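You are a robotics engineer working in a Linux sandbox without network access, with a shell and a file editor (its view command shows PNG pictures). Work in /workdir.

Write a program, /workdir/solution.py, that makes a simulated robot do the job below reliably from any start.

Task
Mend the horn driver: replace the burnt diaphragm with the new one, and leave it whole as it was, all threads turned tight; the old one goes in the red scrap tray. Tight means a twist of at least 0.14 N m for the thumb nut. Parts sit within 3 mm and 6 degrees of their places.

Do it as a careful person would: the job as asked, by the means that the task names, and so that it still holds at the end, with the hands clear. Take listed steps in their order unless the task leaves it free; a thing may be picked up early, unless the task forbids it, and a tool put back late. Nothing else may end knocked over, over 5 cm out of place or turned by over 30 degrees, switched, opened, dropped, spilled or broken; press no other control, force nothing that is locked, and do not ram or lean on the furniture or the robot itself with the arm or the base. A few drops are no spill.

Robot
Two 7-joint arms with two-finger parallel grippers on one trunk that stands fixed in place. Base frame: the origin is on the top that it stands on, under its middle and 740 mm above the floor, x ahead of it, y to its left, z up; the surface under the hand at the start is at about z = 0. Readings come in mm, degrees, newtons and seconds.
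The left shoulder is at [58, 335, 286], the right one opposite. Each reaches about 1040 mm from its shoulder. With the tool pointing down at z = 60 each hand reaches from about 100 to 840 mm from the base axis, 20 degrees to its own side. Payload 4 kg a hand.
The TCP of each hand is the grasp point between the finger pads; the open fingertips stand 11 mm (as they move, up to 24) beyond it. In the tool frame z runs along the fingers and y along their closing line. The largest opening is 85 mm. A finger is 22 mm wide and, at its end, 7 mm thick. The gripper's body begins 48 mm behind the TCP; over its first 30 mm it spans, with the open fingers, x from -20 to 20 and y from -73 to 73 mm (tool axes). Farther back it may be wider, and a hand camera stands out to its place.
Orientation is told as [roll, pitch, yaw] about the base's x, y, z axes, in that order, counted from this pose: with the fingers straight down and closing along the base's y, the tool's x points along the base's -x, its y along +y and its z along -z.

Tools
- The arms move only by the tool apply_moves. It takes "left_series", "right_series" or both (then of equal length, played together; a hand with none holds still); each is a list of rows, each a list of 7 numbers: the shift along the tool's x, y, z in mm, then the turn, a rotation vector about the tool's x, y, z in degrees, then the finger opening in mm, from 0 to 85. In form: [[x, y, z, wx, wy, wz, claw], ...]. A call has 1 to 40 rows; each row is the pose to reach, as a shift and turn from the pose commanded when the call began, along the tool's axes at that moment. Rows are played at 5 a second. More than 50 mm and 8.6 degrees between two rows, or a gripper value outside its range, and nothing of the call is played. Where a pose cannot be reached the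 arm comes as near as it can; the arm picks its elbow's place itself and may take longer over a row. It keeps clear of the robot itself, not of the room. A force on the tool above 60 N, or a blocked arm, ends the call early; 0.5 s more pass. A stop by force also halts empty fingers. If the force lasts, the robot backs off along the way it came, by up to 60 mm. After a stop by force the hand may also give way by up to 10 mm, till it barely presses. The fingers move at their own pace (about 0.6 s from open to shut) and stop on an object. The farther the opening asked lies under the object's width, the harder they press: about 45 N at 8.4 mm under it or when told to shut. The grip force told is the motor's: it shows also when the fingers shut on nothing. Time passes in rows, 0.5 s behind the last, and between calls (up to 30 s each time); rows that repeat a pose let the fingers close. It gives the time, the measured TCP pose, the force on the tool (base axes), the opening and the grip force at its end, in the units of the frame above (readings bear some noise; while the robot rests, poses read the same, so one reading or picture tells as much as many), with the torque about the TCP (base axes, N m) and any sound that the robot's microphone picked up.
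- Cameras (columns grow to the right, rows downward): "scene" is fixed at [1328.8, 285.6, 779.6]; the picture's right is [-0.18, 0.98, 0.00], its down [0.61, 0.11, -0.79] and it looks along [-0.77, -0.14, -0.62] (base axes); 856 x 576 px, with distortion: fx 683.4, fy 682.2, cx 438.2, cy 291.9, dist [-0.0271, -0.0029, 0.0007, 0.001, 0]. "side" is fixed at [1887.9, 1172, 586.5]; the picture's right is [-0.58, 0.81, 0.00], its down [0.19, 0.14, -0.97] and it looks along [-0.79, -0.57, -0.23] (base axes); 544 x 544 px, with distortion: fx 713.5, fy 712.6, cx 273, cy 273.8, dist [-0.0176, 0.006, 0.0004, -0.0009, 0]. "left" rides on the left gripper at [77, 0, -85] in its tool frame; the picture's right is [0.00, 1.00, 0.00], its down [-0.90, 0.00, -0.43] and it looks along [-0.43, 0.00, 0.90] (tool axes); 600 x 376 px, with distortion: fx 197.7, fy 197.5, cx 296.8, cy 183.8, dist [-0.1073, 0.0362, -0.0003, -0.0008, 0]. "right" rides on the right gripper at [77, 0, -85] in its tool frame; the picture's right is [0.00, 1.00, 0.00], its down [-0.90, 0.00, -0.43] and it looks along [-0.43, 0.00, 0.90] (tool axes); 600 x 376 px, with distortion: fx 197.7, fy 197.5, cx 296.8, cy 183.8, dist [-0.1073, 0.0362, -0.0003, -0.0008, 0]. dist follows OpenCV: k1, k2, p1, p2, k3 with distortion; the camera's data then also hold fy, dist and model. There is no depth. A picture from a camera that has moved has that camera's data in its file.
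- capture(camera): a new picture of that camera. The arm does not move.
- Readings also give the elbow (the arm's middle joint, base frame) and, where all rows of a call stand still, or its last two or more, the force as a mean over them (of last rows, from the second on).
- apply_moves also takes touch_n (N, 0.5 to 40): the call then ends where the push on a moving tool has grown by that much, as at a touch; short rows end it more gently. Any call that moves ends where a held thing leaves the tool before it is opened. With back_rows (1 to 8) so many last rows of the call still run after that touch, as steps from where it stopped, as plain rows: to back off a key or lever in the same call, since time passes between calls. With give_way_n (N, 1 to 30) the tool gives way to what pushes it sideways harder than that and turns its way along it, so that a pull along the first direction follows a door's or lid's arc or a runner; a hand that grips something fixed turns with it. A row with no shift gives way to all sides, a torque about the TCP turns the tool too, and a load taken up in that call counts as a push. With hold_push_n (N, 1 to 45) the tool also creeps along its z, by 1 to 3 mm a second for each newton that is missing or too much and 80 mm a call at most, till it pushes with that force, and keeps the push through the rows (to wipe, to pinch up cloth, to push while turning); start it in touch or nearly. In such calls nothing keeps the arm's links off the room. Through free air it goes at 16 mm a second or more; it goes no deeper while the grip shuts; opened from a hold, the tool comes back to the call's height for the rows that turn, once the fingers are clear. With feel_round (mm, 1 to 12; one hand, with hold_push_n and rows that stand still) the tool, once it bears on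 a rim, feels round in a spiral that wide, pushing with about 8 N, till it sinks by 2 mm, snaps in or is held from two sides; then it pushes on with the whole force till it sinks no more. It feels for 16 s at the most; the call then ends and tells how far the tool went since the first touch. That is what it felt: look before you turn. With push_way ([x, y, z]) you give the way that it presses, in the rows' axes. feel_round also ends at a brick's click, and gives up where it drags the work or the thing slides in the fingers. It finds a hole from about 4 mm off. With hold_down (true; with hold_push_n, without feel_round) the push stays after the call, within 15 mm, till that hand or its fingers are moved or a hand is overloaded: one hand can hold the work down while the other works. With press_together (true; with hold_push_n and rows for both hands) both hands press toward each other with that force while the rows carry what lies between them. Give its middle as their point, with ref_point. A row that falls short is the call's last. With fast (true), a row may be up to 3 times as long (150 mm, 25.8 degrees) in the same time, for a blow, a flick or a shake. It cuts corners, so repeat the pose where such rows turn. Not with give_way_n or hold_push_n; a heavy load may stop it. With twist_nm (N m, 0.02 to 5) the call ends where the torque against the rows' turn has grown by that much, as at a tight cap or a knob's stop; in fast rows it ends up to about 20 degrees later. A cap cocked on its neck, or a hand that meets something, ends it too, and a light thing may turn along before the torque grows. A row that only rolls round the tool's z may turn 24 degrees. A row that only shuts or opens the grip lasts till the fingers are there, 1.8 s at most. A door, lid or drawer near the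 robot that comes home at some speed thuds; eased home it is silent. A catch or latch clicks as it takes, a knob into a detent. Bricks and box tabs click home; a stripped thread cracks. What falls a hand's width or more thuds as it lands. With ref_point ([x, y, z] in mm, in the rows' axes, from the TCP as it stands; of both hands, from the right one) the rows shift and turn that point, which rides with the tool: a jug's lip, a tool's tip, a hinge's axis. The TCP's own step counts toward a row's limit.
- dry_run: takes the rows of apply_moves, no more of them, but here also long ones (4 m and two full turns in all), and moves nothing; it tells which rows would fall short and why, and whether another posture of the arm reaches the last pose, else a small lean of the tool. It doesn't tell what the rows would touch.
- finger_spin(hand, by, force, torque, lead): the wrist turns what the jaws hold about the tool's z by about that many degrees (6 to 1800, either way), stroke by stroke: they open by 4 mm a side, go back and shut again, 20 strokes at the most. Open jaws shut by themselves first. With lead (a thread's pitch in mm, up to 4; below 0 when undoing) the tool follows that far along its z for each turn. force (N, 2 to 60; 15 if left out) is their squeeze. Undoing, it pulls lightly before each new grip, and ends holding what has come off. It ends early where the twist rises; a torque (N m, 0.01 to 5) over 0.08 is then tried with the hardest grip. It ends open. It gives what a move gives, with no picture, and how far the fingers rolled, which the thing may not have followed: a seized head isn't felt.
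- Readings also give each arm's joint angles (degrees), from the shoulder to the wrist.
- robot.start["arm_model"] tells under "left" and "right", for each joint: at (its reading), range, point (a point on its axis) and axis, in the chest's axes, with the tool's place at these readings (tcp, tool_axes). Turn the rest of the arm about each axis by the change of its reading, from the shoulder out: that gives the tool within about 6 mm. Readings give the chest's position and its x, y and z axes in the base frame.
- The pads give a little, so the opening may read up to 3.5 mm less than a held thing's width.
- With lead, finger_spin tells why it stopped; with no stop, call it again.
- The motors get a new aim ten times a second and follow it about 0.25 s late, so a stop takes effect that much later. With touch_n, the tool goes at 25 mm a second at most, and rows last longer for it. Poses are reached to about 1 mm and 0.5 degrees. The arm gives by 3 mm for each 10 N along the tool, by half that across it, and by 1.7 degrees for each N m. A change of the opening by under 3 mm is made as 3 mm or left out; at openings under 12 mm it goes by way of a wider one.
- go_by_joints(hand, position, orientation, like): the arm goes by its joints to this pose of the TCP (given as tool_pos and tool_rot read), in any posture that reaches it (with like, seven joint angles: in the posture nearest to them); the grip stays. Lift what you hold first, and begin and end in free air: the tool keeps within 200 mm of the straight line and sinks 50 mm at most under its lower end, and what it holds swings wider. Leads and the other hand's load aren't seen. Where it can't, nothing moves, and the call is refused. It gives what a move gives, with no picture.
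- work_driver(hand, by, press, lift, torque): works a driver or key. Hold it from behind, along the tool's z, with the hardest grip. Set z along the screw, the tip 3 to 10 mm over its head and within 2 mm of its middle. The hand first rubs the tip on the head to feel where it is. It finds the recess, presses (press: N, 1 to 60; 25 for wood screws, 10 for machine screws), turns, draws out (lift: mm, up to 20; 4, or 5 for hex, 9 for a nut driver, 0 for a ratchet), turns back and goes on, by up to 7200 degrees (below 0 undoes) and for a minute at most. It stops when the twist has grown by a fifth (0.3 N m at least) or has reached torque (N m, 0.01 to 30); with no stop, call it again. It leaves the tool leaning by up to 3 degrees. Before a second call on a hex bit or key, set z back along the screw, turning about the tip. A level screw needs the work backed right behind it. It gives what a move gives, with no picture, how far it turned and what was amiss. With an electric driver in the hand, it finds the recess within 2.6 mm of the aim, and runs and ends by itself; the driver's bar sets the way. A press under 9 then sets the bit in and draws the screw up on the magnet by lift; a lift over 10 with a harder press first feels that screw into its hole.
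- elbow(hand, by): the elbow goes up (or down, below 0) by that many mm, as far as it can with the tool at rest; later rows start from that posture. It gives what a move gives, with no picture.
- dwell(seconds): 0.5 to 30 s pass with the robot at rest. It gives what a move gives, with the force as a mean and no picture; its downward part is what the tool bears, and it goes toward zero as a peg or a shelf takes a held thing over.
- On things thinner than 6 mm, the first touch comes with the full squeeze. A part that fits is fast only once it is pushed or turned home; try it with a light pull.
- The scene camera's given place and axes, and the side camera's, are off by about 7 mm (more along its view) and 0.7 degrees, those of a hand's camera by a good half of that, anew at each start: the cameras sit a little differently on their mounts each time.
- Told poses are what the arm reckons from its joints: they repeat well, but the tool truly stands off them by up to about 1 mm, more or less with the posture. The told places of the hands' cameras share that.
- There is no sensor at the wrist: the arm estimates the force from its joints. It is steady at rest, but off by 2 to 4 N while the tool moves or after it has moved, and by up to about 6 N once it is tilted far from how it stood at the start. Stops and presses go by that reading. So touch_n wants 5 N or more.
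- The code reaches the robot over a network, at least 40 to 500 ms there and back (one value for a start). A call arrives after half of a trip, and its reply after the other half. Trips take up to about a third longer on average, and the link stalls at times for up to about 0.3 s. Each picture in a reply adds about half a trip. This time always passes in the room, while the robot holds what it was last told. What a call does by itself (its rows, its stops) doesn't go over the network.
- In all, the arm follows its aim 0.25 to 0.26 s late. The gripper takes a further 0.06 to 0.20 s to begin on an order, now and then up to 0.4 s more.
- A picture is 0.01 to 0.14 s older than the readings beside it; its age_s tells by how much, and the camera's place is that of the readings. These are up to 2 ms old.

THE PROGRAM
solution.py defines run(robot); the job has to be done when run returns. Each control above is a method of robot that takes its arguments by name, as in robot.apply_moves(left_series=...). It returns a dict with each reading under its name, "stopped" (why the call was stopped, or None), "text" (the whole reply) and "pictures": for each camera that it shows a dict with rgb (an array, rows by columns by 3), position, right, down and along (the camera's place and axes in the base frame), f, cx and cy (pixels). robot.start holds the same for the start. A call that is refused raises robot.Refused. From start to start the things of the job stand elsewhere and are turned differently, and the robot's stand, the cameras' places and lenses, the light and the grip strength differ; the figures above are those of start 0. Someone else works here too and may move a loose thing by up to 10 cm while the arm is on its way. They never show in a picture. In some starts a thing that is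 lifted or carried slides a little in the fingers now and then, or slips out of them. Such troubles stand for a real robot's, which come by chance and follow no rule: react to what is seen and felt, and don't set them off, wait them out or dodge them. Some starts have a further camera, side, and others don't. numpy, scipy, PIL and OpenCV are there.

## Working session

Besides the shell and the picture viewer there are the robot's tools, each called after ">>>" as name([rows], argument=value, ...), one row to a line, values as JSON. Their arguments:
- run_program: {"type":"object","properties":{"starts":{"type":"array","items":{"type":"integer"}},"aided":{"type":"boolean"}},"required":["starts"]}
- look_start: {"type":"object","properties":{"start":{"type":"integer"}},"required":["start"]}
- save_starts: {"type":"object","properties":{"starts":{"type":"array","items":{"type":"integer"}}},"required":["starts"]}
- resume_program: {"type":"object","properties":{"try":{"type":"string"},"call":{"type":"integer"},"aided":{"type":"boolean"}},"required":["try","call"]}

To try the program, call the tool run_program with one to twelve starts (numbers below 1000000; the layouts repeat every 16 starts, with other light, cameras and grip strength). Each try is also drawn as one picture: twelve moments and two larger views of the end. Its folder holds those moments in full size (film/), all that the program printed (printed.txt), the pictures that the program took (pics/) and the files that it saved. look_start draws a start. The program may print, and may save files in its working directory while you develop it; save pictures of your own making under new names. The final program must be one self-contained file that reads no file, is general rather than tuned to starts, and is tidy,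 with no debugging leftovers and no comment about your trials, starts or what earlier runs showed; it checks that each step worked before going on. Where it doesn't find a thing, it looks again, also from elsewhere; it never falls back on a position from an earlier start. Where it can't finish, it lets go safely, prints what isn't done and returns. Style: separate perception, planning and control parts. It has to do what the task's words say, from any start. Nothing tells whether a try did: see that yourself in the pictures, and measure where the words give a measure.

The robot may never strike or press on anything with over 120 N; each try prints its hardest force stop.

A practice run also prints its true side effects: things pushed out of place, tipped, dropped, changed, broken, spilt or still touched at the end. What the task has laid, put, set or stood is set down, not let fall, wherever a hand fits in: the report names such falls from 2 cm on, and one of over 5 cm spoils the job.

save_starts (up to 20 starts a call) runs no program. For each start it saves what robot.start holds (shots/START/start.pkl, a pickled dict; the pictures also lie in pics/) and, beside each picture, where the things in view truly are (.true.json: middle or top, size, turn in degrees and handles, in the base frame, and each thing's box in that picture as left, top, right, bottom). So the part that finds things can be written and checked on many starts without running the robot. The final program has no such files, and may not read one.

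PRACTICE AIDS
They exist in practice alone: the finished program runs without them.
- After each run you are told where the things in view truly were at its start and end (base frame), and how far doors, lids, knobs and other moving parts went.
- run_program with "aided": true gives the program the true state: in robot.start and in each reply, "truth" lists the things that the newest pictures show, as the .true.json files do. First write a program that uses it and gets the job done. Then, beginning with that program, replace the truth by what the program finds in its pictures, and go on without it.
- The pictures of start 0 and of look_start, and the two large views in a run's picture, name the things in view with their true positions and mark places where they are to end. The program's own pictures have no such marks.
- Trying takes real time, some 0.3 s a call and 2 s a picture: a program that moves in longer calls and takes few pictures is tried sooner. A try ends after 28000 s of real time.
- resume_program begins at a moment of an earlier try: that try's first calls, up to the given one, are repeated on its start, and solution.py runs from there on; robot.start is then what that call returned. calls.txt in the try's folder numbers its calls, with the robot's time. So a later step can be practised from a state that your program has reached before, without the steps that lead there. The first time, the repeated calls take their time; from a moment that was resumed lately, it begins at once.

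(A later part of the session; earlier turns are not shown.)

```bash
cd /workdir && sed -n 1,300p src/c_perception.py
```

```text
# ======================================================================================
# Perception
# ======================================================================================

WIDE_SEARCH = (9, 6, 4, 2.5, 2)  # pixels within which edges are sought, round after round


def ramp(x, low, high):
    return np.clip((x - low) / (high - low), 0, 1)


def colour_channels(rgb, blur):
    """Logs of red over blue, of green over the other two, and of brightness."""
    red, green, blue = np.moveaxis(np.log(cv2.GaussianBlur(rgb, (0, 0), blur) + 6), -1, 0)
    return np.stack([red - blue, green - (red + blue) / 2, (red + green + blue) / 3], -1)


class Camera:
    """A hand camera: its place on the tool, and how the table's wood looks through it."""

    def __init__(self, picture, tool):
        axes = np.array([picture['right'], picture['down'], picture['along']], float).T
        told = Frame(np.array(picture['position'], float), turn(rotvec(axes)))
        self.mount = tool.inverse() @ told
        self.calibrated = False
        self.wood = None

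    def learn_wood(self, views):
        """Wood is the warmest of the common, bright colours on the table's plane."""
        sheet = grid((100, 800), (-500, 500), 8)
        colours = np.concatenate([view.sample(colour_channels(view.rgb, 1.2), sheet)[view.shows(sheet)]
                                  for view in views])
        colours = colours[colours[:, 2] > np.percentile(colours[:, 2], 30)]
        self.wood = np.median(colours[colours[:, 0] > np.percentile(colours[:, 0], 65)], 0)
        for _ in range(5):
            self.wood = np.median(colours[(np.abs(colours - self.wood) < [0.15, 0.08, 0.35]).all(1)], 0)


class View:
    """A picture from a hand camera, with the tool's frame and finger opening when it was taken."""

    def __init__(self, picture, camera, tool, opening):
        self.rgb = np.asarray(picture['rgb'], np.float32)
        self.focal = np.array([picture['f'], picture.get('fy', picture['f'])])
        self.centre = np.array([picture['cx'], picture['cy']])
        self.dist = picture.get('dist', np.zeros(5))
        self.camera, self.tool, self.opening = camera, tool, opening
        self.hidden = np.zeros(self.rgb.shape[:2], bool)
        self._masks = None

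    def past(self, rounds, frame):
        """The same view without the pixels that a thing in front covers."""
        other = copy(self)
        other.hidden = self.hidden | ndimage.binary_dilation(silhouette(self, rounds, frame), iterations=4)
        return other

    @property
    def eye(self):
        return self.tool @ self.camera.mount

    def project(self, points, eye=None):
        local = (eye or self.eye).inverse()(points)
        depth = np.maximum(local[..., 2], 1e-3)
        x, y = np.clip(local[..., 0] / depth, -3, 3), np.clip(local[..., 1] / depth, -3, 3)
        k1, k2, p1, p2, k3 = self.dist
        r2 = x * x + y * y
        gain = 1 + k1 * r2 + k2 * r2 ** 2 + k3 * r2 ** 3
        bent = np.stack([x * gain + 2 * p1 * x * y + p2 * (r2 + 2 * x * x),
                         y * gain + p1 * (r2 + 2 * y * y) + 2 * p2 * x * y], -1)
        return bent * self.focal + self.centre

    def shows(self, points):
        """Which points are inside the picture and not behind the hand's own fingers."""
        pixels = self.project(points)
        clipped = np.clip(pixels, 3, np.array(self.rgb.shape[1::-1]) - 4)
        inside = (clipped == pixels).all(-1) & ~self.hidden[np.int32(clipped[..., 1]), np.int32(clipped[..., 0])]
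        start = self.camera.mount.p
        ray = self.tool.inverse()(points) - start
        across = np.maximum(-ray[..., 0], 1e-6)
        enter = (start[0] - 13) / across
        past_tips = (fingertip(self.opening) + 1 - start[2]) / np.maximum(ray[..., 2], 1e-6)
        leave = np.minimum(np.minimum((start[0] + 13) / across, past_tips), 1)
        finger = np.abs(start[1] + leave * ray[..., 1]) > self.opening / 2 - 1.5
        palm = start[2] + enter * ray[..., 2] < -30
        return inside & ~((enter < leave) & (finger | palm))

    def sample(self, image, points):
        """The image's values at a sheet of points (rows by columns by 3)."""
        pixels = self.project(points).astype(np.float32)
        return cv2.remap(image, pixels[..., 0], pixels[..., 1], cv2.INTER_LINEAR)

    def mask(self, name):
        """How much each pixel looks like the named material, from 0 to 1."""
        if self._masks is None:
            self._masks = self._classify()
        return self._masks[name]

    def _classify(self):
        warm, green, light = np.moveaxis(colour_channels(self.rgb, 0.7) - self.camera.wood, -1, 0)
        woody = (np.abs(warm) < 0.12) & (np.abs(green) < 0.05) & (light > -0.7)
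        light = light - (np.median(light[woody]) if woody.mean() > 0.03 else 0)
        blue = ramp(-warm, 0.85, 1.05) * ramp(-green, -0.1, -0.04)
        red = ramp(warm / 2 - green, 0.3, 0.6)
        black = ramp(-light, 0.1, 1.0) * (1 - blue) * (1 - red)
        standing_out = cv2.morphologyEx(light, cv2.MORPH_TOPHAT, np.ones((55, 55)))
        glare = ramp(light, 0.25, 0.4) * ramp(standing_out, 0.2, 0.35) * ramp(warm, -0.85, -0.7)
        masks = {
            'wood': ((warm > -0.14 - 0.45 * np.maximum(light, 0)) & (warm < 0.2)
                     & (np.abs(green) < 0.07) & (light > -0.9)),
            'mat': (np.abs(warm + 0.77) < 0.16) & (np.abs(green + 0.04) < 0.06) & (light > -0.6),
            'blue': blue, 'red': red, 'black': black, 'stud': 1 - ramp(-warm, 0.7, 1.1),
            'brass': np.maximum(ramp(warm / 2 + green, 0.1, 0.28) * (1 - red), glare),
            'steel': np.maximum(ramp(-warm, 0.2, 0.35) * (1 - blue), red),
            'hole': ramp(cv2.GaussianBlur(self.rgb[..., 2], (0, 0), 6) / (self.rgb[..., 2] + 6), 1.1, 1.8),
        }
        return {name: np.float32(mask) for name, mask in masks.items()}


def grid(xs, ys, step, z=0.0):
    x, y = np.meshgrid(np.arange(xs[0], xs[1] + 1e-6, step), np.arange(ys[0], ys[1] + 1e-6, step),
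                       indexing='ij')
    return np.stack([x, y, np.full_like(x, z)], -1)


def band_mean(values, seen, inner, outer, step):
    """Mean of the seen values in a ring round each cell, and the share of the ring that is seen."""
    reach = int(outer / step) + 1
    distance = length(grid((-reach, reach), (-reach, reach), 1)) * step
    kernel = np.float32((distance >= inner) & (distance <= outer))
    total, share = (cv2.filter2D(np.float32(image), -1, kernel / kernel.sum(),
                                 borderType=cv2.BORDER_CONSTANT) for image in (values * seen, seen))
    return total / np.maximum(share, 0.3), share


def likeness(view, kind, sheet, step):
    """For each cell of a level sheet: how well the kind's main round would fit there (up to 1)."""
    main = kind.rounds[0]
    seen = view.shows(sheet)
    values = view.sample(view.mask(main.cue), sheet)
    hollow = 0.68 * main.radius if kind is DIAPHRAGM else 0
    inside, share = band_mean(values, seen, hollow, main.radius, step)
    outside, _ = band_mean(values, seen, main.radius + 2, 1.2 * main.radius + 6, step)
    score = inside - outside
    if kind is DIAPHRAGM:
        tab, _ = band_mean(view.sample(view.mask('red'), sheet), seen, hollow, main.radius, step)
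        score = score * (0.55 + 0.45 * ramp(tab, 0.005, 0.025))
    return score * (share > 0.55)


def spot(view, kind, near, reach):
    """The likeliest place of a part's foot within reach of near, and its likeness."""
    step = 1.0 if kind.radius < 30 and reach < 80 else 2.0
    extent = reach + 1.3 * kind.radius + 8
    sheet = grid(near[0] + np.array([-extent, extent]), near[1] + np.array([-extent, extent]),
                 step, near[2] + kind.rounds[0].top)
    score = likeness(view, kind, sheet, step) * (span(sheet, near) < reach)
    best = np.unravel_index(np.argmax(score), score.shape)
    return np.array([*sheet[best][:2], near[2]]), score[best]


def find_yaw(view, kind, place, near_yaw):
    """The yaw at which the kind's marks show best, or None if they don't show."""
    yaws = near_yaw + np.arange(-kind.period / 2, kind.period / 2, 1.0)
    patch = np.concatenate([polar(r, np.arange(0, 360, 30)) for r in (0.35, 0.8)])
    total = 0
    for mark in kind.marks:
        local = patch * mark.radius + [mark.x, mark.y, (mark.top if mark.cue != 'stud' else mark.top - 4)]
        points = place + np.einsum('aij,kj->aki', turn(yaws[:, None] * UP), local)
        total = total + (view.sample(view.mask(mark.cue), points) * view.shows(points)).mean(1)
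    total = total / len(kind.marks)
    best = np.argmax(ndimage.gaussian_filter1d(total, 1.5, mode='wrap'))
    return yaws[best] if total[best] > 0.27 else None


def outline(rounds, eye):
    """For each round, its edge samples that stand out against something else as seen from eye."""
    for one in rounds:
        if one.cue is None:
            continue
        points, tangents, outward = one.edges(eye)
        toward = (eye - points) / length(eye - points)[:, None]
        keep = np.ones(len(points), bool)
        for other in rounds:
            if other is not one and other.top > other.foot:
                steps = np.arange(-30 if other.cue == one.cue else 2, 50, 1.5)
                keep &= ~other.holds(points[:, None] + steps[:, None] * toward[:, None], 0.3).any(1)
        yield one, points[keep], tangents[keep], outward[keep]


def edge_strength(profiles, cue):
    """How sharply the cue's colour ends along each profile, going outward."""
    def fall(values):
        return -4 * ndimage.gaussian_filter1d(values, 2.6, axis=1, order=1)

    red, green, blue = np.moveaxis(profiles, -1, 0)
    if cue in ('steel', 'brass'):
        return length(fall(profiles))
    return fall({'blue': lambda: blue - red,
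                 'stud': lambda: red - blue,
                 'hole': lambda: -blue,
                 'red': lambda: red - green,
                 'black': lambda: -profiles.max(-1)}[cue]())


@dataclass
class Edges:
    """Model points (part frame), the pixels where their edges were found, and edge normals."""
    points: np.ndarray
    pixels: np.ndarray
    normals: np.ndarray
    sought: int

    def misses(self, view, frame, eye=None):
        return ((view.project(frame(self.points), eye) - self.pixels) * self.normals).sum(1)


def find_edges(view, rounds, frame, reach):
    """Look for each edge of the model across its expected place, up to reach pixels away."""
    found, sought = [], 0
    for one, points, tangents, outward in outline(rounds, frame.inverse()(view.eye.p)):
        seen = view.shows(frame(points + 1.5 * outward / length(outward)[:, None]))
        points, tangents, outward = points[seen], tangents[seen], outward[seen]
        if not len(points):
            continue
        pixels = view.project(frame(points))
        along = view.project(frame(points + 0.01 * tangents)) - pixels
        along /= np.maximum(length(along), 1e-9)[:, None]
        normals = along[:, ::-1] * [1, -1]
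        normals *= np.sign(((view.project(frame(points + 0.01 * outward)) - pixels) * normals).sum(1))[:, None]
        limit = min(reach, max(2.5, 0.7 * one.radius))
        offsets = np.arange(-limit - 2, limit + 2.01, 0.25)
        lines = pixels[:, None] + offsets[:, None] * normals[:, None]
        profiles = np.mean([cv2.remap(view.rgb, np.float32(lines + side * along[:, None]), None,
                                      cv2.INTER_LINEAR, borderMode=cv2.BORDER_REPLICATE)
                            for side in (-0.8, 0, 0.8)], 0)
        strength, offsets = edge_strength(profiles, one.cue)[:, 8:-8], offsets[8:-8]
        peak = np.clip(strength.argmax(1), 1, len(offsets) - 2)
        before, at, after = (strength[np.arange(len(peak)), peak + k] for k in (-1, 0, 1))
        good = (at >= before) & (at >= after) & (at > 3)
        shift = offsets[peak] + 0.125 * (before - after) / np.minimum(before - 2 * at + after, -1e-6)
        found.append((points[good], (pixels + shift[:, None] * normals)[good], normals[good]))
        sought += len(points)
    if not found:
        return Edges(np.zeros((0, 3)), np.zeros((0, 2)), np.zeros((0, 2)), 0)
    return Edges(*(np.concatenate(column) for column in zip(*found)), sought)


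def fit(views, rounds, frame, freedom, axes=np.eye(3), reaches=(6, 4, 2.5, 2)):
    """Refine a part's frame on its edges. freedom: the expected error of its three shifts and
    three turns along axes (0: fixed). Returns the frame and the share of its edges that agree."""
    spread = np.array(freedom, float)
    free = spread > 0

    def moved(x):
        change = np.zeros(6)
        change[free] = x
        return frame.shifted(np.concatenate([axes @ change[:3], axes @ change[3:]]))

    def misses(x):
        now = moved(x)
        return np.concatenate([e.misses(v, now) for v, e in zip(views, edges)])

    x = np.zeros(free.sum())
    for reach in reaches:
        edges = [find_edges(view, rounds, moved(x), reach) for view in views]
        soft = max(0.35, reach / 6)
        x = least_squares(lambda x: np.concatenate([robust(misses(x), soft), x / spread[free]]), x).x
    return moved(x), (np.abs(misses(x)) < 1).sum() / max(sum(e.sought for e in edges), 1)


def robust(misses, scale):
    """Residuals whose squares are the Cauchy loss of the misses."""
    return np.sign(misses) * np.sqrt(np.log1p((misses / scale) ** 2))


def calibrate(camera, views, rounds, frames, floor):
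    """Correct the camera's mount so that all views agree on one part, which each of them saw at
    the matching one of frames. Returns the part's frame, or None if the views don't agree."""
    told, part = camera.mount, Frame(np.array([*np.mean([f.p for f in frames], 0)[:2], floor]), frames[0].R)
    spread = np.array([4, 4, 4, 0.5, 0.5, 0.5, 20, 20, 0.5, 20])

    def placed(x):
        return told.shifted(x[:6]), part.shifted(np.array([*x[6:9], 0, 0, x[9]]))

    def misses(x):
        mount, frame = placed(x)
        return np.concatenate([e.misses(v, frame, v.tool @ mount) for v, e in zip(views, edges)])

    x = np.zeros(10)
    for reach, soft in ((2.5, 3.0), (3, 0.6), (2, 0.35), (2, 0.35)):
        edges = [find_edges(view, rounds, frame, reach) for view, frame in zip(views, frames)]
        x = least_squares(lambda x: np.concatenate([robust(misses(x), soft), 2 * x / spread]), x).x
        camera.mount, frame = placed(x)
        frames = [frame] * len(views)
    support = [(np.abs(e.misses(v, frame)) < 1).sum() / max(e.sought, 1) for v, e in zip(views, edges)]
    note('calibrate', x, support)
    camera.calibrated = min(support) > 0.4
    if not camera.calibrated:
        camera.mount = told
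    return frame if camera.calibrated else None
```

```bash
cd /workdir && sed -n 300,570p src/c_perception.py
```

```text
    return frame if camera.calibrated else None


def measure(view, kind, near, reach, need_marks=True):
    """The frame of an upright thing that stands at near's height and within reach of it, or None."""
    place, score = spot(view, kind, near.p, reach)
    yaw = find_yaw(view, kind, place, near.yaw)
    if score < 0.2 or (yaw is None and need_marks):
        note('unmeasured', kind.name, place, score, yaw)
        return None
    guess = Frame.upright(place, near.yaw if yaw is None else yaw)
    freedom = (5, 5, 0 if view.camera.calibrated and kind is not TRAY else 6, 0, 0, 5)
    frame, support = fit([view], kind.shape, guess, freedom, reaches=WIDE_SEARCH)
    note('measure', kind.name, frame.p, frame.yaw, score, yaw, support)
    return frame if support > 0.45 else None


def blob(view, cue, point, radius):
    """The pixels of the cue's colour that hang together and lie nearest to a point."""
    mask = cv2.morphologyEx(np.uint8(view.mask(cue) > 0.5), cv2.MORPH_CLOSE, np.ones((3, 3)))
    labels, _ = ndimage.label(cv2.morphologyEx(mask, cv2.MORPH_OPEN, np.ones((3, 3))))
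    near = labels[silhouette(view, (Round(cue, radius, -radius, radius),), Frame.upright(point))]
    near = near[near > 0]
    return labels == (np.bincount(near).argmax() if len(near) else -1)


def silhouette(view, rounds, frame):
    image = np.zeros(view.rgb.shape[:2], np.uint8)
    angles = np.arange(0, 360, 15)
    for one in rounds:
        pixels = view.project(frame(np.concatenate([one.rim(angles, one.foot), one.rim(angles, one.top)])))
        cv2.fillConvexPoly(image, cv2.convexHull(np.int32(pixels * 8)), 1, shift=3)
    return image > 0


class Blobs:
    """The patches of a part's colour round a point in several views, and where their middle lies."""

    def __init__(self, views, kind, point):
        self.views, self.kind = views, kind
        self.patches = [blob(view, kind.rounds[0].cue, point, 14) for view in views]
        self.found = all(patch.any() for patch in self.patches)
        self.centre = self._centre_of(self.patches, point) if self.found else point

    def _centre_of(self, shapes, near):
        middles = [np.argwhere(shape).mean(0)[::-1] for shape in shapes]
        return least_squares(lambda p: np.concatenate([v.project(p) - m for v, m in zip(self.views, middles)]), near).x

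    def _shapes(self, frame):
        return [silhouette(view, self.kind.rounds, frame) for view in self.views]

    def _match(self, posture, floor):
        place = self.centre - posture(self.kind.middle)
        shapes = self._shapes(Frame.upright(place) @ posture)
        if all(shape.any() for shape in shapes):
            place = place + self.centre - self._centre_of(shapes, self.centre)
        frame = Frame.upright([*place[:2], place[2] if floor is None else floor]) @ posture
        return np.mean([(s & p).sum() / (s | p).sum() for s, p in zip(self._shapes(frame), self.patches)]), frame

    def best(self, postures, floor=None):
        """How well the part covers the patches in the best of these postures, and its frame then."""
        return max((self._match(posture, floor) for posture in postures), key=lambda pair: pair[0])


def recognise_nut(views, head, floor_at):
    """The frame of the nut whose head is near this point, in whatever posture it rests, or None."""
    blobs = Blobs(views, NUT, head)
    if not blobs.found:
        return None
    floor = floor_at(blobs.centre)
    best, best_score = None, 0
    for tilt in (ERECT, DROOPING, LEVEL, INVERTED):
        lies = tilt in (DROOPING, LEVEL)
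        overlap, frame = blobs.best([Frame.upright([0, 0, 0], yaw) @ NUT.resting(tilt)
                                     for yaw in range(0, 360 if lies else 1, 20)], floor)
        frame, support = fit(views, NUT.rounds, frame, (3, 3, 4 * (floor is None), 0, 0, 15 * lies))
        score = 2 * overlap + support + 0.1 * (tilt == ERECT)
        note('nut', frame.p, frame.tilt, blobs.centre, floor, overlap, support, score)
        if overlap > 0.5 and support > 0.4 and score > best_score:
            best, best_score = frame, score
    return best


def recognise_disc(views, kind, near, floor_at):
    """The frame of the cover or a diaphragm near this frame, also where it rests high or aslant,
    or None. A diaphragm that shows no tab lies upside down."""
    best, best_support, marked = None, 0.45, False
    middle = near(kind.middle)
    for z in dict.fromkeys(np.round([middle[2] - kind.middle[2], 0, MAT_TOP, HOLDER_TOP, 35, PLATE_TOP, 65])):
        ray = middle - views[0].eye.p
        guess = middle - kind.middle + ray * (z + kind.middle[2] - middle[2]) / ray[2]
        place, _ = spot(views[0], kind, guess, 15)
        yaws = [yaw for yaw in (find_yaw(view, kind, place, near.yaw) for view in views) if yaw is not None]
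        frame, support = fit(views, kind.shape if yaws else kind.rounds, Frame.upright(place, [*yaws, near.yaw][0]),
                             (5,) * 6, reaches=WIDE_SEARCH)
        support -= 0.15 * (not yaws)
        note('disc', kind.name, z, frame.p, frame.yaw, frame.tilt, yaws, support)
        if support > best_support:
            best, best_support, marked = frame, support, bool(yaws)
        if support > 0.7:
            break
    if best is None:
        return recognise_leaning(views, kind, near)
    if best.tilt < 4:
        floor = floor_at(best.p)
        z = floor if floor is not None and abs(floor - best.p[2]) < 3 else best.p[2]
        best, _ = fit(views, kind.shape if marked else kind.rounds, Frame.upright([*best.p[:2], z], best.yaw),
                      (2, 2, 0, 0, 0, 2), reaches=(3, 2))
    return best if marked or kind is COVER else best @ kind.resting(INVERTED)


def recognise_leaning(views, kind, near):
    """The frame of a disc near this frame that leans steeply on something, or None."""
    blobs = Blobs(views, kind, near(kind.middle))
    if not blobs.found:
        return None
    best, best_support = None, 0.45
    for tilt in (30, 45, 60, 75):
        overlap, frame = blobs.best([Frame(np.zeros(3), turn(polar(tilt, heading)) @ turn(near.yaw * UP))
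                                     for heading in range(0, 360, 20)])
        frame, support = fit(views, kind.rounds, frame, (5, 5, 5, 10, 10, 0), frame.R, WIDE_SEARCH)
        note('leaning', kind.name, frame.p, frame.tilt, bearing(frame.R[:, 2]), overlap, support)
        if overlap > 0.6 and support > best_support:
            best, best_support = frame, support
    return best


def in_fingers(view, kind, hold):
    """Check a held part against its expected frame in the tool. Returns the frame as seen, and
    whether it still sits well enough in the fingers to be fitted."""
    def seen_with(freedom, reaches):
        spin = 3 * bool(kind.marks)
        seen, support = fit([view], kind.shape, view.tool @ hold, (*freedom, spin), view.tool.R, reaches)
        note('held', kind.name, hold.p, (view.tool.inverse() @ seen).p - hold.p, rotvec((view.tool.inverse() @ seen).R @ hold.R.T), support)
        return view.tool.inverse() @ seen, support

    close, support = seen_with((0.6, 1, 0.3, 0, 0.2), (4, 2.5, 2))
    if support > 0.65 and length(close.p - hold.p) < (1.5 if kind is NUT else 2.5):
        return close, True
    loose, loose_support = seen_with((2, 1, 3, 0, 5), WIDE_SEARCH)
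    return (loose if loose_support > max(support, 0.5) else hold), False


def is_burnt(view, frame):
    """A sound diaphragm's dome shines; a burnt one is hardly brighter than its black ring."""
    def shine(radii):
        points = frame(polar(radii[:, None], np.arange(0, 360, 10), DIAPHRAGM.rounds[0].top))
        return view.sample(view.rgb[..., 2], points) + 6

    dome, ring = np.percentile(shine(np.arange(2, 15)), 85), np.median(shine(np.arange(18, 24)))
    note('shine', dome, ring)
    return dome < 2.2 * ring


def shows_nut(view, frame):
    """Whether a nut hides the cover round the foot of this stud."""
    points = frame(polar(np.array([[4.5], [5.5]]), np.arange(0, 360, 20)))
    note('shows nut', view.sample(view.mask('blue'), points).mean())
    return view.sample(view.mask('blue'), points).mean() < 0.25


def shows_seated(view, frame):
    """Whether a diaphragm's red tab is where it has to be if the diaphragm is at this frame."""
    seen, support = fit([view], DIAPHRAGM.marks, frame, (3, 3, 0, 0, 0, 0))
    note('seated', seen.p - frame.p, support)
    return support > 0.6 and span(seen.p, frame.p) < 1.8


def is_bare(view, place, radius):
    """Whether nothing but wood is to be seen round a place on the table."""
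    sheet = place + grid((-radius, radius), (-radius, radius), 2)
    other = (view.sample(view.mask('wood'), sheet) < 0.5) & view.shows(sheet) & (span(sheet, place) < radius)
    note('bare', place, ndimage.binary_opening(other, iterations=2).sum())
    return ndimage.binary_opening(other, iterations=2).sum() < 30


def convex_patch(cells):
    """The convex outline of the largest patch of set cells, filled."""
    cells = ndimage.binary_closing(ndimage.binary_opening(cells, iterations=4), iterations=4)
    labels, count = ndimage.label(cells)
    filled = np.zeros(cells.shape, np.uint8)
    if count:
        patch = np.argwhere(labels == 1 + np.argmax(np.bincount(labels.ravel())[1:]))
        cv2.fillConvexPoly(filled, cv2.convexHull(np.int32(patch[:, ::-1])), 1)
    return filled > 0


class Table:
    """What the survey views tell of the table: where it is bare and how high things stand on it."""
    STEP, XS, YS, LEVELS = 5.0, (-100.0, 1100.0), (-800.0, 800.0), np.arange(20.0, 300.0, 15.0)

    def __init__(self, views):
        self.views = list(views)
        self.cells = grid(self.XS, self.YS, self.STEP)
        mat = convex_patch(self._votes([view.mask('mat') for view in views]) > 1.5)
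        self.mat = ndimage.binary_dilation(mat, iterations=4)
        bare = [self._bare_pixels(view) for view in views]
        votes = self._votes(bare)
        self.extent = convex_patch(votes > 1.5)
        self.wood = ndimage.binary_opening(votes > 2.5, iterations=2) & self.extent & ~self.mat
        covered = (votes < 0.7) & ndimage.binary_erosion(self.extent, iterations=4)
        covered = ndimage.binary_closing(ndimage.binary_opening(covered, iterations=2), iterations=2)
        self.covered = ndimage.binary_dilation(ndimage.binary_fill_holes(covered))
        self.heights = self._carve([cv2.erode(image, np.ones((5, 5))) for image in bare])

    def _votes(self, images):
        sheet = self.cells + 4 * UP
        return sum(view.sample(image, sheet) * view.shows(sheet) for view, image in zip(self.views, images))

    def _bare_pixels(self, view):
        """Pixels of wood, and those of the mat's colour that lie on the mat."""
        on_mat = np.zeros(view.rgb.shape[:2], np.float32)
        points = self.cells[self.mat]
        for x, y in view.project(points[view.shows(points)]):
            on_mat[int(y), int(x)] = 1
        bare = np.maximum(view.mask('wood'), view.mask('mat') * cv2.dilate(on_mat, np.ones((5, 5))))
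        bare = cv2.morphologyEx(bare, cv2.MORPH_CLOSE, np.ones((3, 3)))
        return cv2.morphologyEx(bare, cv2.MORPH_OPEN, np.ones((5, 5)))

    def _carve(self, bare):
        """Air is free where a ray through it ends on bare table; the rest may be an obstacle."""
        heights = np.zeros(self.covered.shape)
        standing = self.covered
        for z in self.LEVELS:
            sheet = self.cells + z * UP
            free = np.any([view.sample(image, sheet) > 0.5 for view, image in zip(self.views, bare)], 0)
            standing = ~free & self.covered & ndimage.binary_dilation(standing, iterations=3)
            heights[standing] = z + 15
        return heights

    def likeness(self, view, kind, foot):
        """For each cell: how well a thing of this kind, standing at this height, shows close to it."""
        sheet = grid(self.XS, self.YS, self.STEP / 2, foot + kind.rounds[0].top)
        return cv2.dilate(likeness(view, kind, sheet, self.STEP / 2), np.ones((7, 7)))[::2, ::2]

    def candidates(self, kind, foot):
        """Places where the views agree on a thing of this kind that stands alone, likeliest first."""
        scores = [self.likeness(view, kind, foot) for view in self.views]
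        alone, _ = band_mean(self.heights < 90, np.ones(self.covered.shape),
                             kind.radius + 20, kind.radius + 45, self.STEP)
        score = np.sort(scores, 0)[-2:].mean(0) * ramp(alone, 0.45, 0.7)
        score = ndimage.gaussian_filter(score * ndimage.binary_dilation(self.covered, iterations=2), 1)
        places = []
        while score.max() > 0.12 and len(places) < 3:
            places.append(self.cells.reshape(-1, 3)[np.argmax(score)] + foot * UP)
            score = score * (span(self.cells, places[-1]) > kind.radius + 30)
        return places

    def overlooks(self, place):
        """Points from above which the slopes that tall things turn to a place can be made out,
        each with the bearing toward that place."""
        offsets = (self.cells - place)[self.heights > 130] * [1, 1, 0]
        offsets = offsets[(length(offsets) > 90) & (length(offsets) < 210)]
        points = []
        while len(offsets):
            nearest = offsets[np.argmin(length(offsets))]
            points += [(place + nearest + polar(beyond, bearing(nearest)), bearing(-nearest)) for beyond in (50, 120)]
            offsets = offsets[np.abs(wrap(bearing(offsets) - bearing(nearest))) > 65]
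        return points

    def at(self, image, points):
        """Values of a map of the table under the points."""
        index = (np.asarray(points)[..., :2] - self.cells[0, 0, :2]) / self.STEP
        index = np.clip(np.round(index).astype(int), 0, np.array(image.shape) - 1)
        return image[index[..., 0], index[..., 1]]
```

```bash
cd /workdir && sed -n 1,300p src/f_job.py
```

```text
# ======================================================================================
# The job: looking
# ======================================================================================

class Sight:
    """Takes the cameras where they are needed and keeps the parts' frames up to date."""

    SOUGHT = ((closed_driver([True] * 3), 0.0), (TRAY, TRAY_FLOOR), (DIAPHRAGM, HOLDER_TOP))
    CALIBRATION_VIEWS = ((45, 130, 100), (45, 35, 100), (45, 35, 0), (45, 35, -100), (0, 35, -100))

    def __init__(self, arms):
        self.arms = arms
        self.driver = Part('horn driver', OPEN_DRIVER)
        self.tray = Part('scrap tray', TRAY)
        self.new = Part('new diaphragm', DIAPHRAGM)
        self.old = Part('burnt diaphragm', DIAPHRAGM, seated=True)
        self.cover = Part('cover', COVER, seat=Frame.upright(PLATE_TOP * UP), seated=True)
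        self.nuts = [Part(f'thumb nut {k + 1}', NUT, seat=Frame.upright(stud + FLANGE_TOP * UP), seated=True)
                     for k, stud in enumerate(STUDS)]
        self.parts = [self.driver, self.tray, self.new, self.old, self.cover, *self.nuts]
        self.false_leads = []
        self.table = self._survey()
        for part, sought in zip(self.parts, self.SOUGHT):
            places = self.table.candidates(*sought)
            if not places:
                raise Trouble(f'the {part.name} is not to be seen')
            part.frame, part.leads = Frame.upright(places[0]), places[1:]
            note('survey', part.name, places)
        self._place_driver(self.driver.frame, 0)
        self.planner = arms.planner = Planner(self.table, arms.hands, self.parts)
        self.planner.chart(self.driver, self.tray, self.new)

    def _survey(self):
        """Look over the whole table from high up, with one hand after the other; and again from
        between those poses if a thing doesn't show."""
        right, left = self.arms.hands
        views = []

        def visit(hand, poses):
            for pose in poses:
                hand.go([pose])
                views.append(hand.view())

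        for hand in (right, left):
            views.append(hand.view())
            hand.go([raised(hand.pose, TRAVEL_HEIGHT - hand.pose[2])], settle=0)
        tours = {hand: np.array(self.arms.survey_poses(hand)) for hand in (right, left)}
        visit(left, tours[left][:1])
        visit(right, tours[right])
        visit(left, tours[left][1:])
        for hand in (right, left):
            hand.camera.learn_wood([view for view in views if view.camera is hand.camera])
        table = Table(views)
        if not all(table.candidates(*sought) for sought in self.SOUGHT):
            for hand in (left, right):
                visit(hand, ((tours[hand][1:] + tours[hand][:-1]) / 2)[::-1])
            right.go([right.reach.parked])
            table = Table(views)
        for place in table.candidates(*self.SOUGHT[0])[:1]:
            poses = [left.reach.camera_over(*overlook) for overlook in table.overlooks(place)]
            visit(left, [pose for pose in poses if pose is not None])
        return Table(views)

    def _follow_lead(self, part):
        """Take the next place where the survey saw its like for a part's. False if there is none."""
        if not part.leads:
            return False
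        part.frame, part.leads, part.lost = Frame.upright(part.leads[0]), part.leads[1:], False
        self._place_driver(self.driver.frame)
        self.planner.chart(part)
        return True

    def _place_driver(self, frame, key=None):
        """Note the driver's frame and, if given, the key: the yaw of its red dot in that frame."""
        self.driver.frame = frame
        if key is not None:
            self.old.seat = self.new.seat = Frame.upright(PLATE_TOP * UP, key)
        for part in self.parts:
            if part.seated:
                risen = PITCH * min(part.turned, THREAD_TURN) / 360
                part.frame = frame @ part.seat @ Frame.upright(risen * UP)

    def floor_at(self, point):
        """The height of what a loose thing rests on at this place; None where that is not known."""
        if span(point, self.driver.frame.p) < OPEN_DRIVER.radius + 5 or self.table.at(self.table.heights, point) > 0:
            return None
        return None if self.table.at(self.table.mat, point) else 0.0

    def look(self, hand, point, back, height, yaw):
        """A view of a point, past the hand's load; the load's place in the fingers is checked too."""
        self.arms.move(hand, self.planner.viewpoint(hand, point, back, height, yaw))
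        view = hand.view()
        if not hand.load:
            return view
        hand.hold, hand.firm = in_fingers(view, hand.load.kind, hand.hold)
        return view.past(hand.load.kind.rounds, hand.load_frame)

    def calibrate(self, hand, part, kind):
        """Find the camera's true place on the hand by looking at one thing from several sides.
        Returns the thing's frame."""
        near, floor = part.frame, part.frame.p[2]
        middle_yaw = hand.reach.middle_yaw(near.p)
        side = 1 if hand.pose[3] > middle_yaw else -1
        views, frames = [], []
        for back, above, turned in self.CALIBRATION_VIEWS:
            view = self.look(hand, near.p, back, floor + max(kind.height, 30) + above, middle_yaw + side * turned)
            view = self._past_twins(view, part)
            frame = measure(view, kind, near, 25 if views else 130, need_marks=not views)
            if frame is not None:
                near = Frame.upright([*frame.p[:2], floor], frame.yaw)
                views.append(view)
                frames.append(frame)
            elif not views and turned <= 0:
                break
        if not views:
            part.lost = not self._follow_lead(part) and part is not self.driver
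            raise Trouble(f'the {part.name} is not where it was')
        part.frame, part.leads = Frame.upright(near.p, part.frame.yaw), ()
        frame = calibrate(hand.camera, views, kind.shape, frames, floor) if len(views) > 3 else None
        if frame is None:
            raise Trouble(f'the views of the {part.name} do not agree')
        return Frame.upright([*frame.p[:2], floor], frame.yaw)

    def see_driver(self, hand, yaw):
        """Measure the driver from close by. Returns the view."""
        kind = closed_driver([nut.seated for nut in self.nuts]) if self.cover.seated else OPEN_DRIVER
        if not hand.camera.calibrated:
            self._note_driver(self.calibrate(hand, self.driver, kind))
        load = hand.load.kind if hand.load else None
        back, height = {None: (45, 120), NUT: (45, 138), DIAPHRAGM: (60, 120), COVER: (95, 150)}[load]
        misses = 0
        for _ in range(5):
            before = self.driver.frame
            view = self.look(hand, before.p, back, height + 60 * misses, yaw + 40 * misses)
            frame = measure(view, kind, before, 20) or measure(view, kind, before, 130)
            if frame is not None:
                self._note_driver(frame)
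                if misses == 0 and span(frame.p, before.p) < 20:
                    return view
            misses = misses + 1 if frame is None else 0
        raise Trouble('the horn driver cannot be made out')

    def _note_driver(self, frame):
        """Keep the studs' numbers: the closed driver looks the same after a third of a turn."""
        key = 120 * np.round(wrap(frame.yaw - self.driver.frame.yaw) / 120)
        self._place_driver(frame @ Frame.upright([0, 0, 0], -key), None if self.cover.seated else key)

    def see_tray(self, hand, yaw):
        """Measure the tray. Returns the view."""
        for higher in (0, 0, 60, 120):
            before = self.tray.frame
            view = self.look(hand, before.p, 70, 135 + higher, yaw)
            frame = measure(view, TRAY, before, 130)
            if frame is not None:
                off_mat = hand.camera.calibrated and frame.p[2] < TRAY_FLOOR - 0.7 * MAT_TOP
                self.tray.frame = Frame.upright([*frame.p[:2], TRAY_FLOOR - MAT_TOP * off_mat], frame.yaw)
                self.tray.leads = ()
                if span(frame.p, before.p) < 30:
                    return view
        self._follow_lead(self.tray)
        raise Trouble('the scrap tray cannot be made out')

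    def _past_twins(self, view, part):
        """The view without the other things that look like this one."""
        for other in self.parts:
            if other.kind is part.kind and other is not part and not other.lost:
                view = view.past(other.kind.rounds, other.frame)
        return view

    def _spot(self, view, part, reach):
        """Move a part's frame to where it shows within reach. Returns how far, or None if it doesn't."""
        centre, _, top = self.planner.bulk(part)
        near = np.array([*centre[:2], top - part.kind.height])
        place, score = spot(self._past_twins(view, part), part.kind, near, reach)
        note('spot', part.name, place, score)
        if score < 0.25:
            return None
        part.frame = Frame(part.frame.p + place - near, part.frame.R)
        return span(place, near)

    def _calibrate_for(self, hand, part):
        """Calibrate a hand's camera on this part, or on a surer one if it is small or has fallen."""
        if part.kind is NUT or part.found_anew:
            part = min((self.driver, self.new), key=lambda sure: span(sure.frame.p, hand.reach.shoulder))
        if part is self.driver or part.seated:
            self.see_driver(hand, hand.reach.middle_yaw(part.frame.p))
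        else:
            part.frame = self.calibrate(hand, part, part.kind)

    def _recognise(self, views, part):
        """The frame of a loose part as it shows in two close views; None if it is not that part."""
        centre, _, top = self.planner.bulk(part)
        if part.kind is NUT:
            return recognise_nut(views, np.array([*centre[:2], top - 6]), self.floor_at)
        frame = recognise_disc(views, part.kind, part.frame, self.floor_at)
        if frame is None or part.kind is COVER:
            return frame
        face_up = frame @ DIAPHRAGM.resting(INVERTED) if frame.tilt > 135 else frame
        if is_burnt(views[0], face_up) != (part is self.old):
            return None
        return face_up if part is self.old else frame

    def locate(self, hand, part, yaw):
        """Measure a part just before it is taken. Returns False if it has to be looked at anew."""
        if part.seated:
            self.see_driver(hand, yaw)
            return True
        if not hand.camera.calibrated:
            self._calibrate_for(hand, part)
        for turned in (0, 60, -60):
            centre, _, top = self.planner.bulk(part)
            top = max(top, 2 * part.kind.radius * part.found_anew)
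            view = self.look(hand, centre, 50, top + 75, yaw + turned)
            moved = self._spot(view, part, 15)
            if moved is None or moved > 12:
                moved = self._spot(view, part, 130)
            if moved is None:
                continue
            if moved > 30:
                return False
            closer = self.look(hand, self.planner.bulk(part)[0], 0, top + 48, yaw + turned)
            frame = self._recognise([view, closer], part)
            if frame is not None:
                from_afar = top > part.frame(part.kind.corners)[:, 2].max() + 20
                part.frame, part.found_anew, part.leads = frame, False, ()
                if part is self.cover:
                    part.seated = length(frame.p - self.driver.frame(part.seat.p)) < 3
                    self._place_driver(self.driver.frame)
                return not from_afar
        self.false_leads += [part.frame.p] * part.found_anew
        part.lost = not self._follow_lead(part)
        raise Trouble(f'the {part.name} is not where it was')

    def _lookouts(self, place):
        """Hands and poses to search from: first round a place, then over the whole table."""
        hands = sorted(self.arms.hands, key=lambda hand: hand.reach.strain(place))
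        for height, turned in ((200, 0), (230, 100), (230, -100)):
            with suppress(Trouble):
                yield hands[0], self.planner.viewpoint(hands[0], place, 60, height,
                                                       hands[0].reach.middle_yaw(place) + turned)
        for hand in hands:
            for pose in self.arms.survey_poses(hand):
                yield hand, pose

    def search(self, part):
        """Look for a lost part until two views agree on it: on the table, the mat or the driver."""
        cells, feet, scores = self.table.cells, (0.0, TRAY_FLOOR, PLATE_TOP), []
        likely = (self.table.extent & (self.planner.heights < 70)) * (1 - 0.0005 * span(cells, part.frame.p))
        for place in self.false_leads:
            likely = likely * (span(cells, place) > 1.5 * part.kind.radius)
        likely = np.array([likely, likely * self.table.mat, likely * (span(cells, self.driver.frame.p) < 60)])
        for hand, pose in self._lookouts(part.frame.p * [1, 1, 0]):
            hand.claw = 85.0
            self.arms.move(hand, pose)
            view = self._past_twins(hand.view(), part)
            scores.append([self.table.likeness(view, part.kind, foot) for foot in feet])
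            agreed = ndimage.gaussian_filter(np.sort(scores, 0)[-2:][0] * likely, (0, 0.7, 0.7))
            note('search', part.name, agreed.max((1, 2)), [cells.reshape(-1, 3)[a.argmax()][:2] for a in agreed])
            if len(scores) > 1 and agreed.max() > 0.3:
                level, *cell = np.unravel_index(np.argmax(agreed), agreed.shape)
                part.frame = Frame.upright(cells[tuple(cell)] + feet[level] * UP, part.frame.yaw)
                part.lost, part.found_anew = False, True
                return
        self.false_leads = []
        raise Trouble(f'the {part.name} is nowhere to be seen')


# ======================================================================================
# The job: handling
# ======================================================================================

class Handling:
    """Takes, carries, sets down, fits and screws the parts."""
    TIGHT_TWIST = (0.18, 0.24)  # N m; the lower one where the fingers slip at the higher

    def __init__(self, arms, sight):
        self.arms, self.sight, self.planner = arms, sight, sight.planner

    def grasp(self, hand, part, pose):
        """Come down over a part and shut the fingers on it."""
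        width = part.kind.width_in(tool_frame(pose).inverse() @ part.frame)
        hand.claw = gap = part.kind.gap + width - part.kind.width
        self.arms.move(hand, raised(pose, HOVER))
        if not hand.sink_onto(pose):
            raise Trouble(f'the fingers met something on their way down to the {part.name}')
        hand.jaws(width - Hand.SQUEEZE)
        note('grasp', part.name, hand.opening, hand.read('grasp_force'))
        if not hand.feels(width):
            hand.jaws(gap)
            raise Trouble(f'the fingers missed the {part.name}')

    def lift(self, hand, part):
        """Lift the part that the fingers are shut on."""
        part.seated = False
        hand.take_on(part)
        if hand.shift(HOVER * UP, 8, settle=1, touch_n=15):
            raise Trouble(f'the {part.name} is caught')

    def fetch(self, part, goal):
        """Bring a part into a hand that can put it at its goal, by way of the table if need be.
```

```bash
cd /workdir && sed -n 300,610p src/f_job.py
```

```text
        """Bring a part into a hand that can put it at its goal, by way of the table if need be.
        Returns that hand, or None if the goal was any free spot and the part now stands on one."""
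        fussy, seen_by = True, None
        for _ in range(18):
            hand = self.arms.holder(part)
            if hand is None:
                if part.lost:
                    self.sight.search(part)
                hand, pose, direct = self.planner.next_move(part, goal, self.arms.busy, fussy)
                if hand is not seen_by:
                    hand.claw = part.kind.gap
                    yaw = hand.reach.middle_yaw(part.frame.p) if pose is None else pose[3]
                    seen_by = hand if self.sight.locate(hand, part, yaw) else None
                    continue
                if pose is None:
                    raise Trouble(f'no hand can take the {part.name} from where it is')
                self.grasp(hand, part, pose)
                self.lift(hand, part)
                if direct:
                    return hand
            elif hand.firm and goal.targets and self.planner.serves(hand, goal):
                return hand
            self.put_aside(hand, goal)
            if not goal.targets:
                return None
            fussy, seen_by = False, None
        raise Trouble(f'the {part.name} cannot be got hold of')

    def put_aside(self, hand, goal):
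        """Set the load down on a free spot of the table within reach of the goal's hand."""
        part = hand.load
        for stops in self.planner.stopovers(part, {hand, goal.hand}, goal.near):
            pose = self.planner.put_pose(hand, stops) if stops else None
            if pose is not None:
                break
        else:
            raise Trouble(f'there is no free spot on the table for the {part.name}')
        place = (tool_frame(pose) @ hand.hold).p * [1, 1, 0]
        stops = [stop for stop in stops if span(stop.p, place) < 45]
        if length(pose[4:]) < 35:
            view = self.sight.look(hand, place, 45 + part.kind.radius, 110, pose[3])
            if not is_bare(view, place, part.kind.radius + 20):
                self.planner.block(place, part.kind.radius + 20)
                raise Trouble(f'the spot chosen for the {part.name} is taken')
        self.set_down(hand, stops)

    def set_down(self, hand, targets):
        """Lower the load onto one of the targets until it rests, and let go."""
        part, pose = hand.load, self.planner.put_pose(hand, targets)
        if pose is None:
            raise Trouble(f'the {part.name} cannot be set down there')
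        self.arms.move(hand, raised(pose, HOVER))
        hand.touch_down(pose[2], early=12)
        note('down', part.name, hand.pose[2] - pose[2], hand.read('force'))
        if hand.pose[2] > pose[2] + 12:
            self.planner.block(pose[:3], part.kind.radius + 20)
            raise Trouble(f'something lies under the {part.name}')
        resting = tool_frame(pose) @ hand.hold
        part.frame = Frame(np.array([*hand.load_frame.p[:2], resting.p[2]]), resting.R)
        if part.kind.tipping and abs(resting.tilt - part.kind.tipping[0]) < 10:
            part.frame = (Frame.upright(part.frame(part.kind.middle) * [1, 1, 0], bearing(resting.R[:, 2]))
                          @ part.kind.resting(part.kind.tipping[1]))
        hand.let_go()

    def fit(self, hand, yaw=None):
        """Put the load into its seat on the driver, with the tool at this yaw if it is a nut."""
        part = hand.load

        def seat_pose():
            seat = self.sight.driver.frame @ part.seat
            if yaw is None:
                return hand.reach.pose(seat @ hand.hold.inverse())
            offset = tool_axes(tool_pose(seat.p, yaw)) @ hand.hold.p
            return tool_pose([*(seat.p - offset)[:2], THREAD_START - offset[2]], yaw)

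        self.sight.see_driver(hand, seat_pose()[3])
        if not hand.firm:
            raise Trouble(f'the {part.name} has shifted in the fingers')
        pose = seat_pose()
        self.arms.move(hand, raised(pose, HOVER))
        hand.sink_onto(raised(pose, part.kind.entry + 5), hand.hold.p, within=0.4)
        hand.touch_down(pose[2], early=part.kind.entry + 5)
        note('fit', part.name, hand.pose[:3] - pose[:3], hand.read('force'))
        if hand.pose[2] > pose[2] + 2:
            hand.feel_for_hole()
            note('felt', part.name, hand.pose[:3] - pose[:3], hand.read('force'))
            hand.touch_down(pose[2], early=part.kind.entry + 5)
        if hand.pose[2] > pose[2] + 2.5:
            hand.firm = False
            raise Trouble(f'the {part.name} does not sink into its seat')

    def turner(self, nut):
        """The hand to turn a nut with, and the yaws between which it does."""
        options = [(hand, *self.planner.sector(hand, nut)) for hand in self.arms.hands]
        hand, low, high, merit = max(options, key=lambda option: option[3] + 8 * (option[0] is self.arms.busy))
        note('turner', nut.name, [(o[0].side, *np.round(o[1:]).tolist()) for o in options])
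        if not np.isfinite(merit):
            raise Trouble(f'no hand can turn {nut.name}')
        return hand, low, high

    def grasp_seated_nut(self, hand, nut, yaw):
        hand.claw = NUT.gap
        if not shows_nut(self.sight.see_driver(hand, yaw), nut.frame):
            nut.seated, nut.lost = False, True
            raise Trouble(f'{nut.name} is not on its stud')
        self.grasp(hand, nut, tool_pose(nut.frame(NUT.grip_height * UP), yaw))

    def regrip(self, hand, nut, angle):
        height = FLANGE_TOP + NUT.grip_height + PITCH * np.clip(nut.turned, 0, THREAD_TURN) / 360
        hand.regrip(angle, height - hand.pose[2], NUT)
        if not hand.feels(NUT.width):
            raise Trouble(f'the fingers lost {nut.name}')

    def unscrew(self, nut):
        """Turn a nut off its stud, stroke by stroke, and lift it. Returns the hand."""
        hand, low, high = self.turner(nut)
        self.grasp_seated_nut(hand, nut, low)
        while nut.turned < 2 * THREAD_TURN:
            hand.roll(low - high)
            nut.turned += high - low
            note('undo', nut.turned, hand.pose, hand.read('force'), hand.read('wrist_torque'))
            if nut.turned > 0.95 * THREAD_TURN and hand.comes_free():
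                nut.frame = Frame.upright(hand.frame(NUT.grip_height * UP))
                self.lift(hand, nut)
                return hand
            self.regrip(hand, nut, high - low)
        nut.turned = THREAD_TURN / 2
        raise Trouble(f'{nut.name} does not come off')

    def start_nut(self, hand, nut, low, high):
        """Put the held nut on its stud and turn it until the thread has caught."""
        self.fit(hand, high)
        hand.roll(high - low, hold_push_n=Hand.TOUCH)
        note('started', hand.pose, hand.read('force'), hand.read('wrist_torque'))
        if hand.comes_free():
            raise Trouble(f'the thread of {nut.name} has not caught')
        hand.load, nut.seated, nut.turned = None, True, THREAD_TURN - (high - low)
        self.regrip(hand, nut, low - high)

    def tighten(self, hand, nut, low, high):
        """Run a gripped nut down, and turn it home until it holds the twist twice in a row."""
        held, resists = 0, False
        while held < 2 and nut.turned > -THREAD_TURN / 2:
            start = hand.pose[3]
            if resists or nut.turned < start - low + 120:
                resists = hand.spin(start - low, np.interp(nut.turned, (-600, -300), self.TIGHT_TWIST))
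                held = (held + 1 if start - hand.pose[3] < 20 else 1) * resists
            else:
                resists = bool(hand.roll(start - low, twist_nm=0.4))
            nut.turned -= start - hand.pose[3]
            note('tighten', nut.turned, start - hand.pose[3], resists, held, hand.pose[:4])
            if held < 2:
                self.regrip(hand, nut, hand.pose[3] - high)
        hand.let_go()
        if held < 2 or nut.turned > THREAD_TURN / 4:
            nut.turned = nut.turned if held else THREAD_TURN
            self.unscrew(nut)
            raise Trouble(f'{nut.name} did not run down its thread')
        nut.turned = 0.0


# ======================================================================================
# The job: its steps
# ======================================================================================

class Repair:
    """The steps of the repair. Each can be begun again from whatever state it was left in."""
    TRIES = 8

    def __init__(self, arms):
        self.arms, self.sight = arms, Sight(arms)
        self.handling = Handling(arms, self.sight)
        self.planner = self.sight.planner

    def steps(self):
        sight = self.sight
        return ([('measure the driver', self.meet_driver, sight.driver)]
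                + [(f'take off {part.name}', self.take_off, part) for part in (*sight.nuts, sight.cover)]
                + [('put the burnt diaphragm in the tray', self.scrap, sight.old)]
                + [(f'fit the {part.name}', self.put_on, part) for part in (sight.new, sight.cover)]
                + [(f'screw on {nut.name}', self.screw_on, nut) for nut in sight.nuts]
                + [('check the thumb nuts', self.check_nuts, sight.nuts),
                   ('check the tray', self.scrap, sight.old)])

    def worker(self):
        """The hand that is best placed for work at the driver."""
        return max(self.arms.hands, key=lambda hand: np.nan_to_num(
            [self.planner.sector(hand, nut)[2] for nut in self.sight.nuts], neginf=-50).sum())

    def meet_driver(self, driver):
        hand = self.worker()
        self.sight.see_driver(hand, hand.reach.middle_yaw(driver.frame.p))
        self.planner.keep_spot(self.sight.old, self.arms.hands, driver.frame.p)
        self.planner.keep_spot(self.sight.cover, [self.worker()], driver.frame.p)

    def take_off(self, part):
        driver = self.sight.driver
        if part.lost:
            self.sight.search(part)
        if part.seated and part.kind is NUT:
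            self.handling.unscrew(part).raise_elbow()
        if self.arms.holder(part) or span(part.frame.p, driver.frame.p) < driver.kind.radius + part.kind.radius + 25:
            hand = self.arms.holder(part) or self.worker()
            self.handling.fetch(part, Goal(hand, driver.frame.p))

    def scrap(self, part):
        tray = self.sight.tray
        hand = min(self.arms.hands, key=lambda hand: span(tray.frame.p, hand.reach.shoulder))

        def in_tray():
            return tuple(tray.frame @ Frame.upright([0, 0, 0], yaw) for yaw in range(0, 360, 15))

        if part.lost or self.arms.holder(part) or span(part.frame.p, tray.frame.p) > 46:
            hand = self.handling.fetch(part, Goal(hand, part.frame.p, in_tray()))
            pose = self.planner.put_pose(hand, in_tray())
            self.sight.see_tray(hand, hand.pose[3] if pose is None else pose[3])
            self.handling.set_down(hand, in_tray())
        view = self.sight.see_tray(hand, hand.reach.middle_yaw(tray.frame.p))
        place, score = spot(view, DIAPHRAGM, tray.frame.p, 45)
        note('in tray', place - tray.frame.p, score)
        if score < 0.4:
            part.lost = True
            raise Trouble('the burnt diaphragm does not show in the tray')
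        part.frame = Frame.upright(place)

    def put_on(self, part):
        driver = self.sight.driver
        if not part.seated:
            hand = self.handling.fetch(part, Goal(self.worker(), driver.frame.p, (driver.frame @ part.seat,), True))
            self.handling.fit(hand)
            part.seated = True
            hand.let_go()
        hand = self.arms.busy
        try:
            view = self.sight.see_driver(hand, hand.pose[3])
            if part.kind is DIAPHRAGM and not shows_seated(view, part.frame):
                raise Trouble(f'the {part.name} does not sit in its place')
        except Trouble:
            part.seated = False
            raise

    def screw_on(self, nut):
        hand, low, high = self.handling.turner(nut)
        if nut.seated:
            self.handling.grasp_seated_nut(hand, nut, high)
        else:
            seat = self.sight.driver.frame @ nut.seat
            targets = tuple(seat @ Frame.upright([0, 0, 0], yaw) for yaw in range(0, 360, 45))
            self.handling.fetch(nut, Goal(hand, seat.p, targets, True))
            self.handling.start_nut(hand, nut, low, high)
        self.handling.tighten(hand, nut, low, high)
        hand.raise_elbow()

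    def check_nuts(self, nuts):
        hand = self.arms.busy
        view = self.sight.see_driver(hand, hand.pose[3])
        for nut in nuts:
            if not shows_nut(view, nut.frame):
                nut.seated, nut.lost = False, True
                self.screw_on(nut)

    def attempt(self, step, part):
        """Do a step, and begin it again after a trouble."""
        for left in reversed(range(self.TRIES)):
            try:
                return step(part)
            except Exception as trouble:
                note('TROUBLE', str(trouble), '' if isinstance(trouble, Trouble) else 'BUG ' + _tb.format_exc())
                if not left:
                    raise
                print(f'{trouble}; trying again')
                with suppress(Trouble):
                    self.arms.withdraw()

    def leave(self):
        """Set down whatever is still held and take the hands away."""
        for hand in self.arms.hands:
            for _ in range(3):
                with suppress(Exception):
                    if hand.load:
                        self.handling.put_aside(hand, Goal(hand, hand.pose[:3]))
        for hand in self.arms.hands:
            with suppress(Exception):
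                self.arms.park(hand)


def run(robot):
    try:
        repair = Repair(Arms(robot))
    except Exception as trouble:
        print(f'Nothing is done: {trouble}.')
        return
    steps = repair.steps()
    try:
        while steps:
            note('STEP', steps[0][0])
            repair.attempt(*steps[0][1:])
            steps.pop(0)
        print('The horn driver is mended.')
    except Exception as trouble:
        print(f'Stopped, as {trouble}. Not done: {"; ".join(step[0] for step in steps)}.')
        with suppress(Trouble):
            repair.arms.withdraw()
    repair.leave()
```

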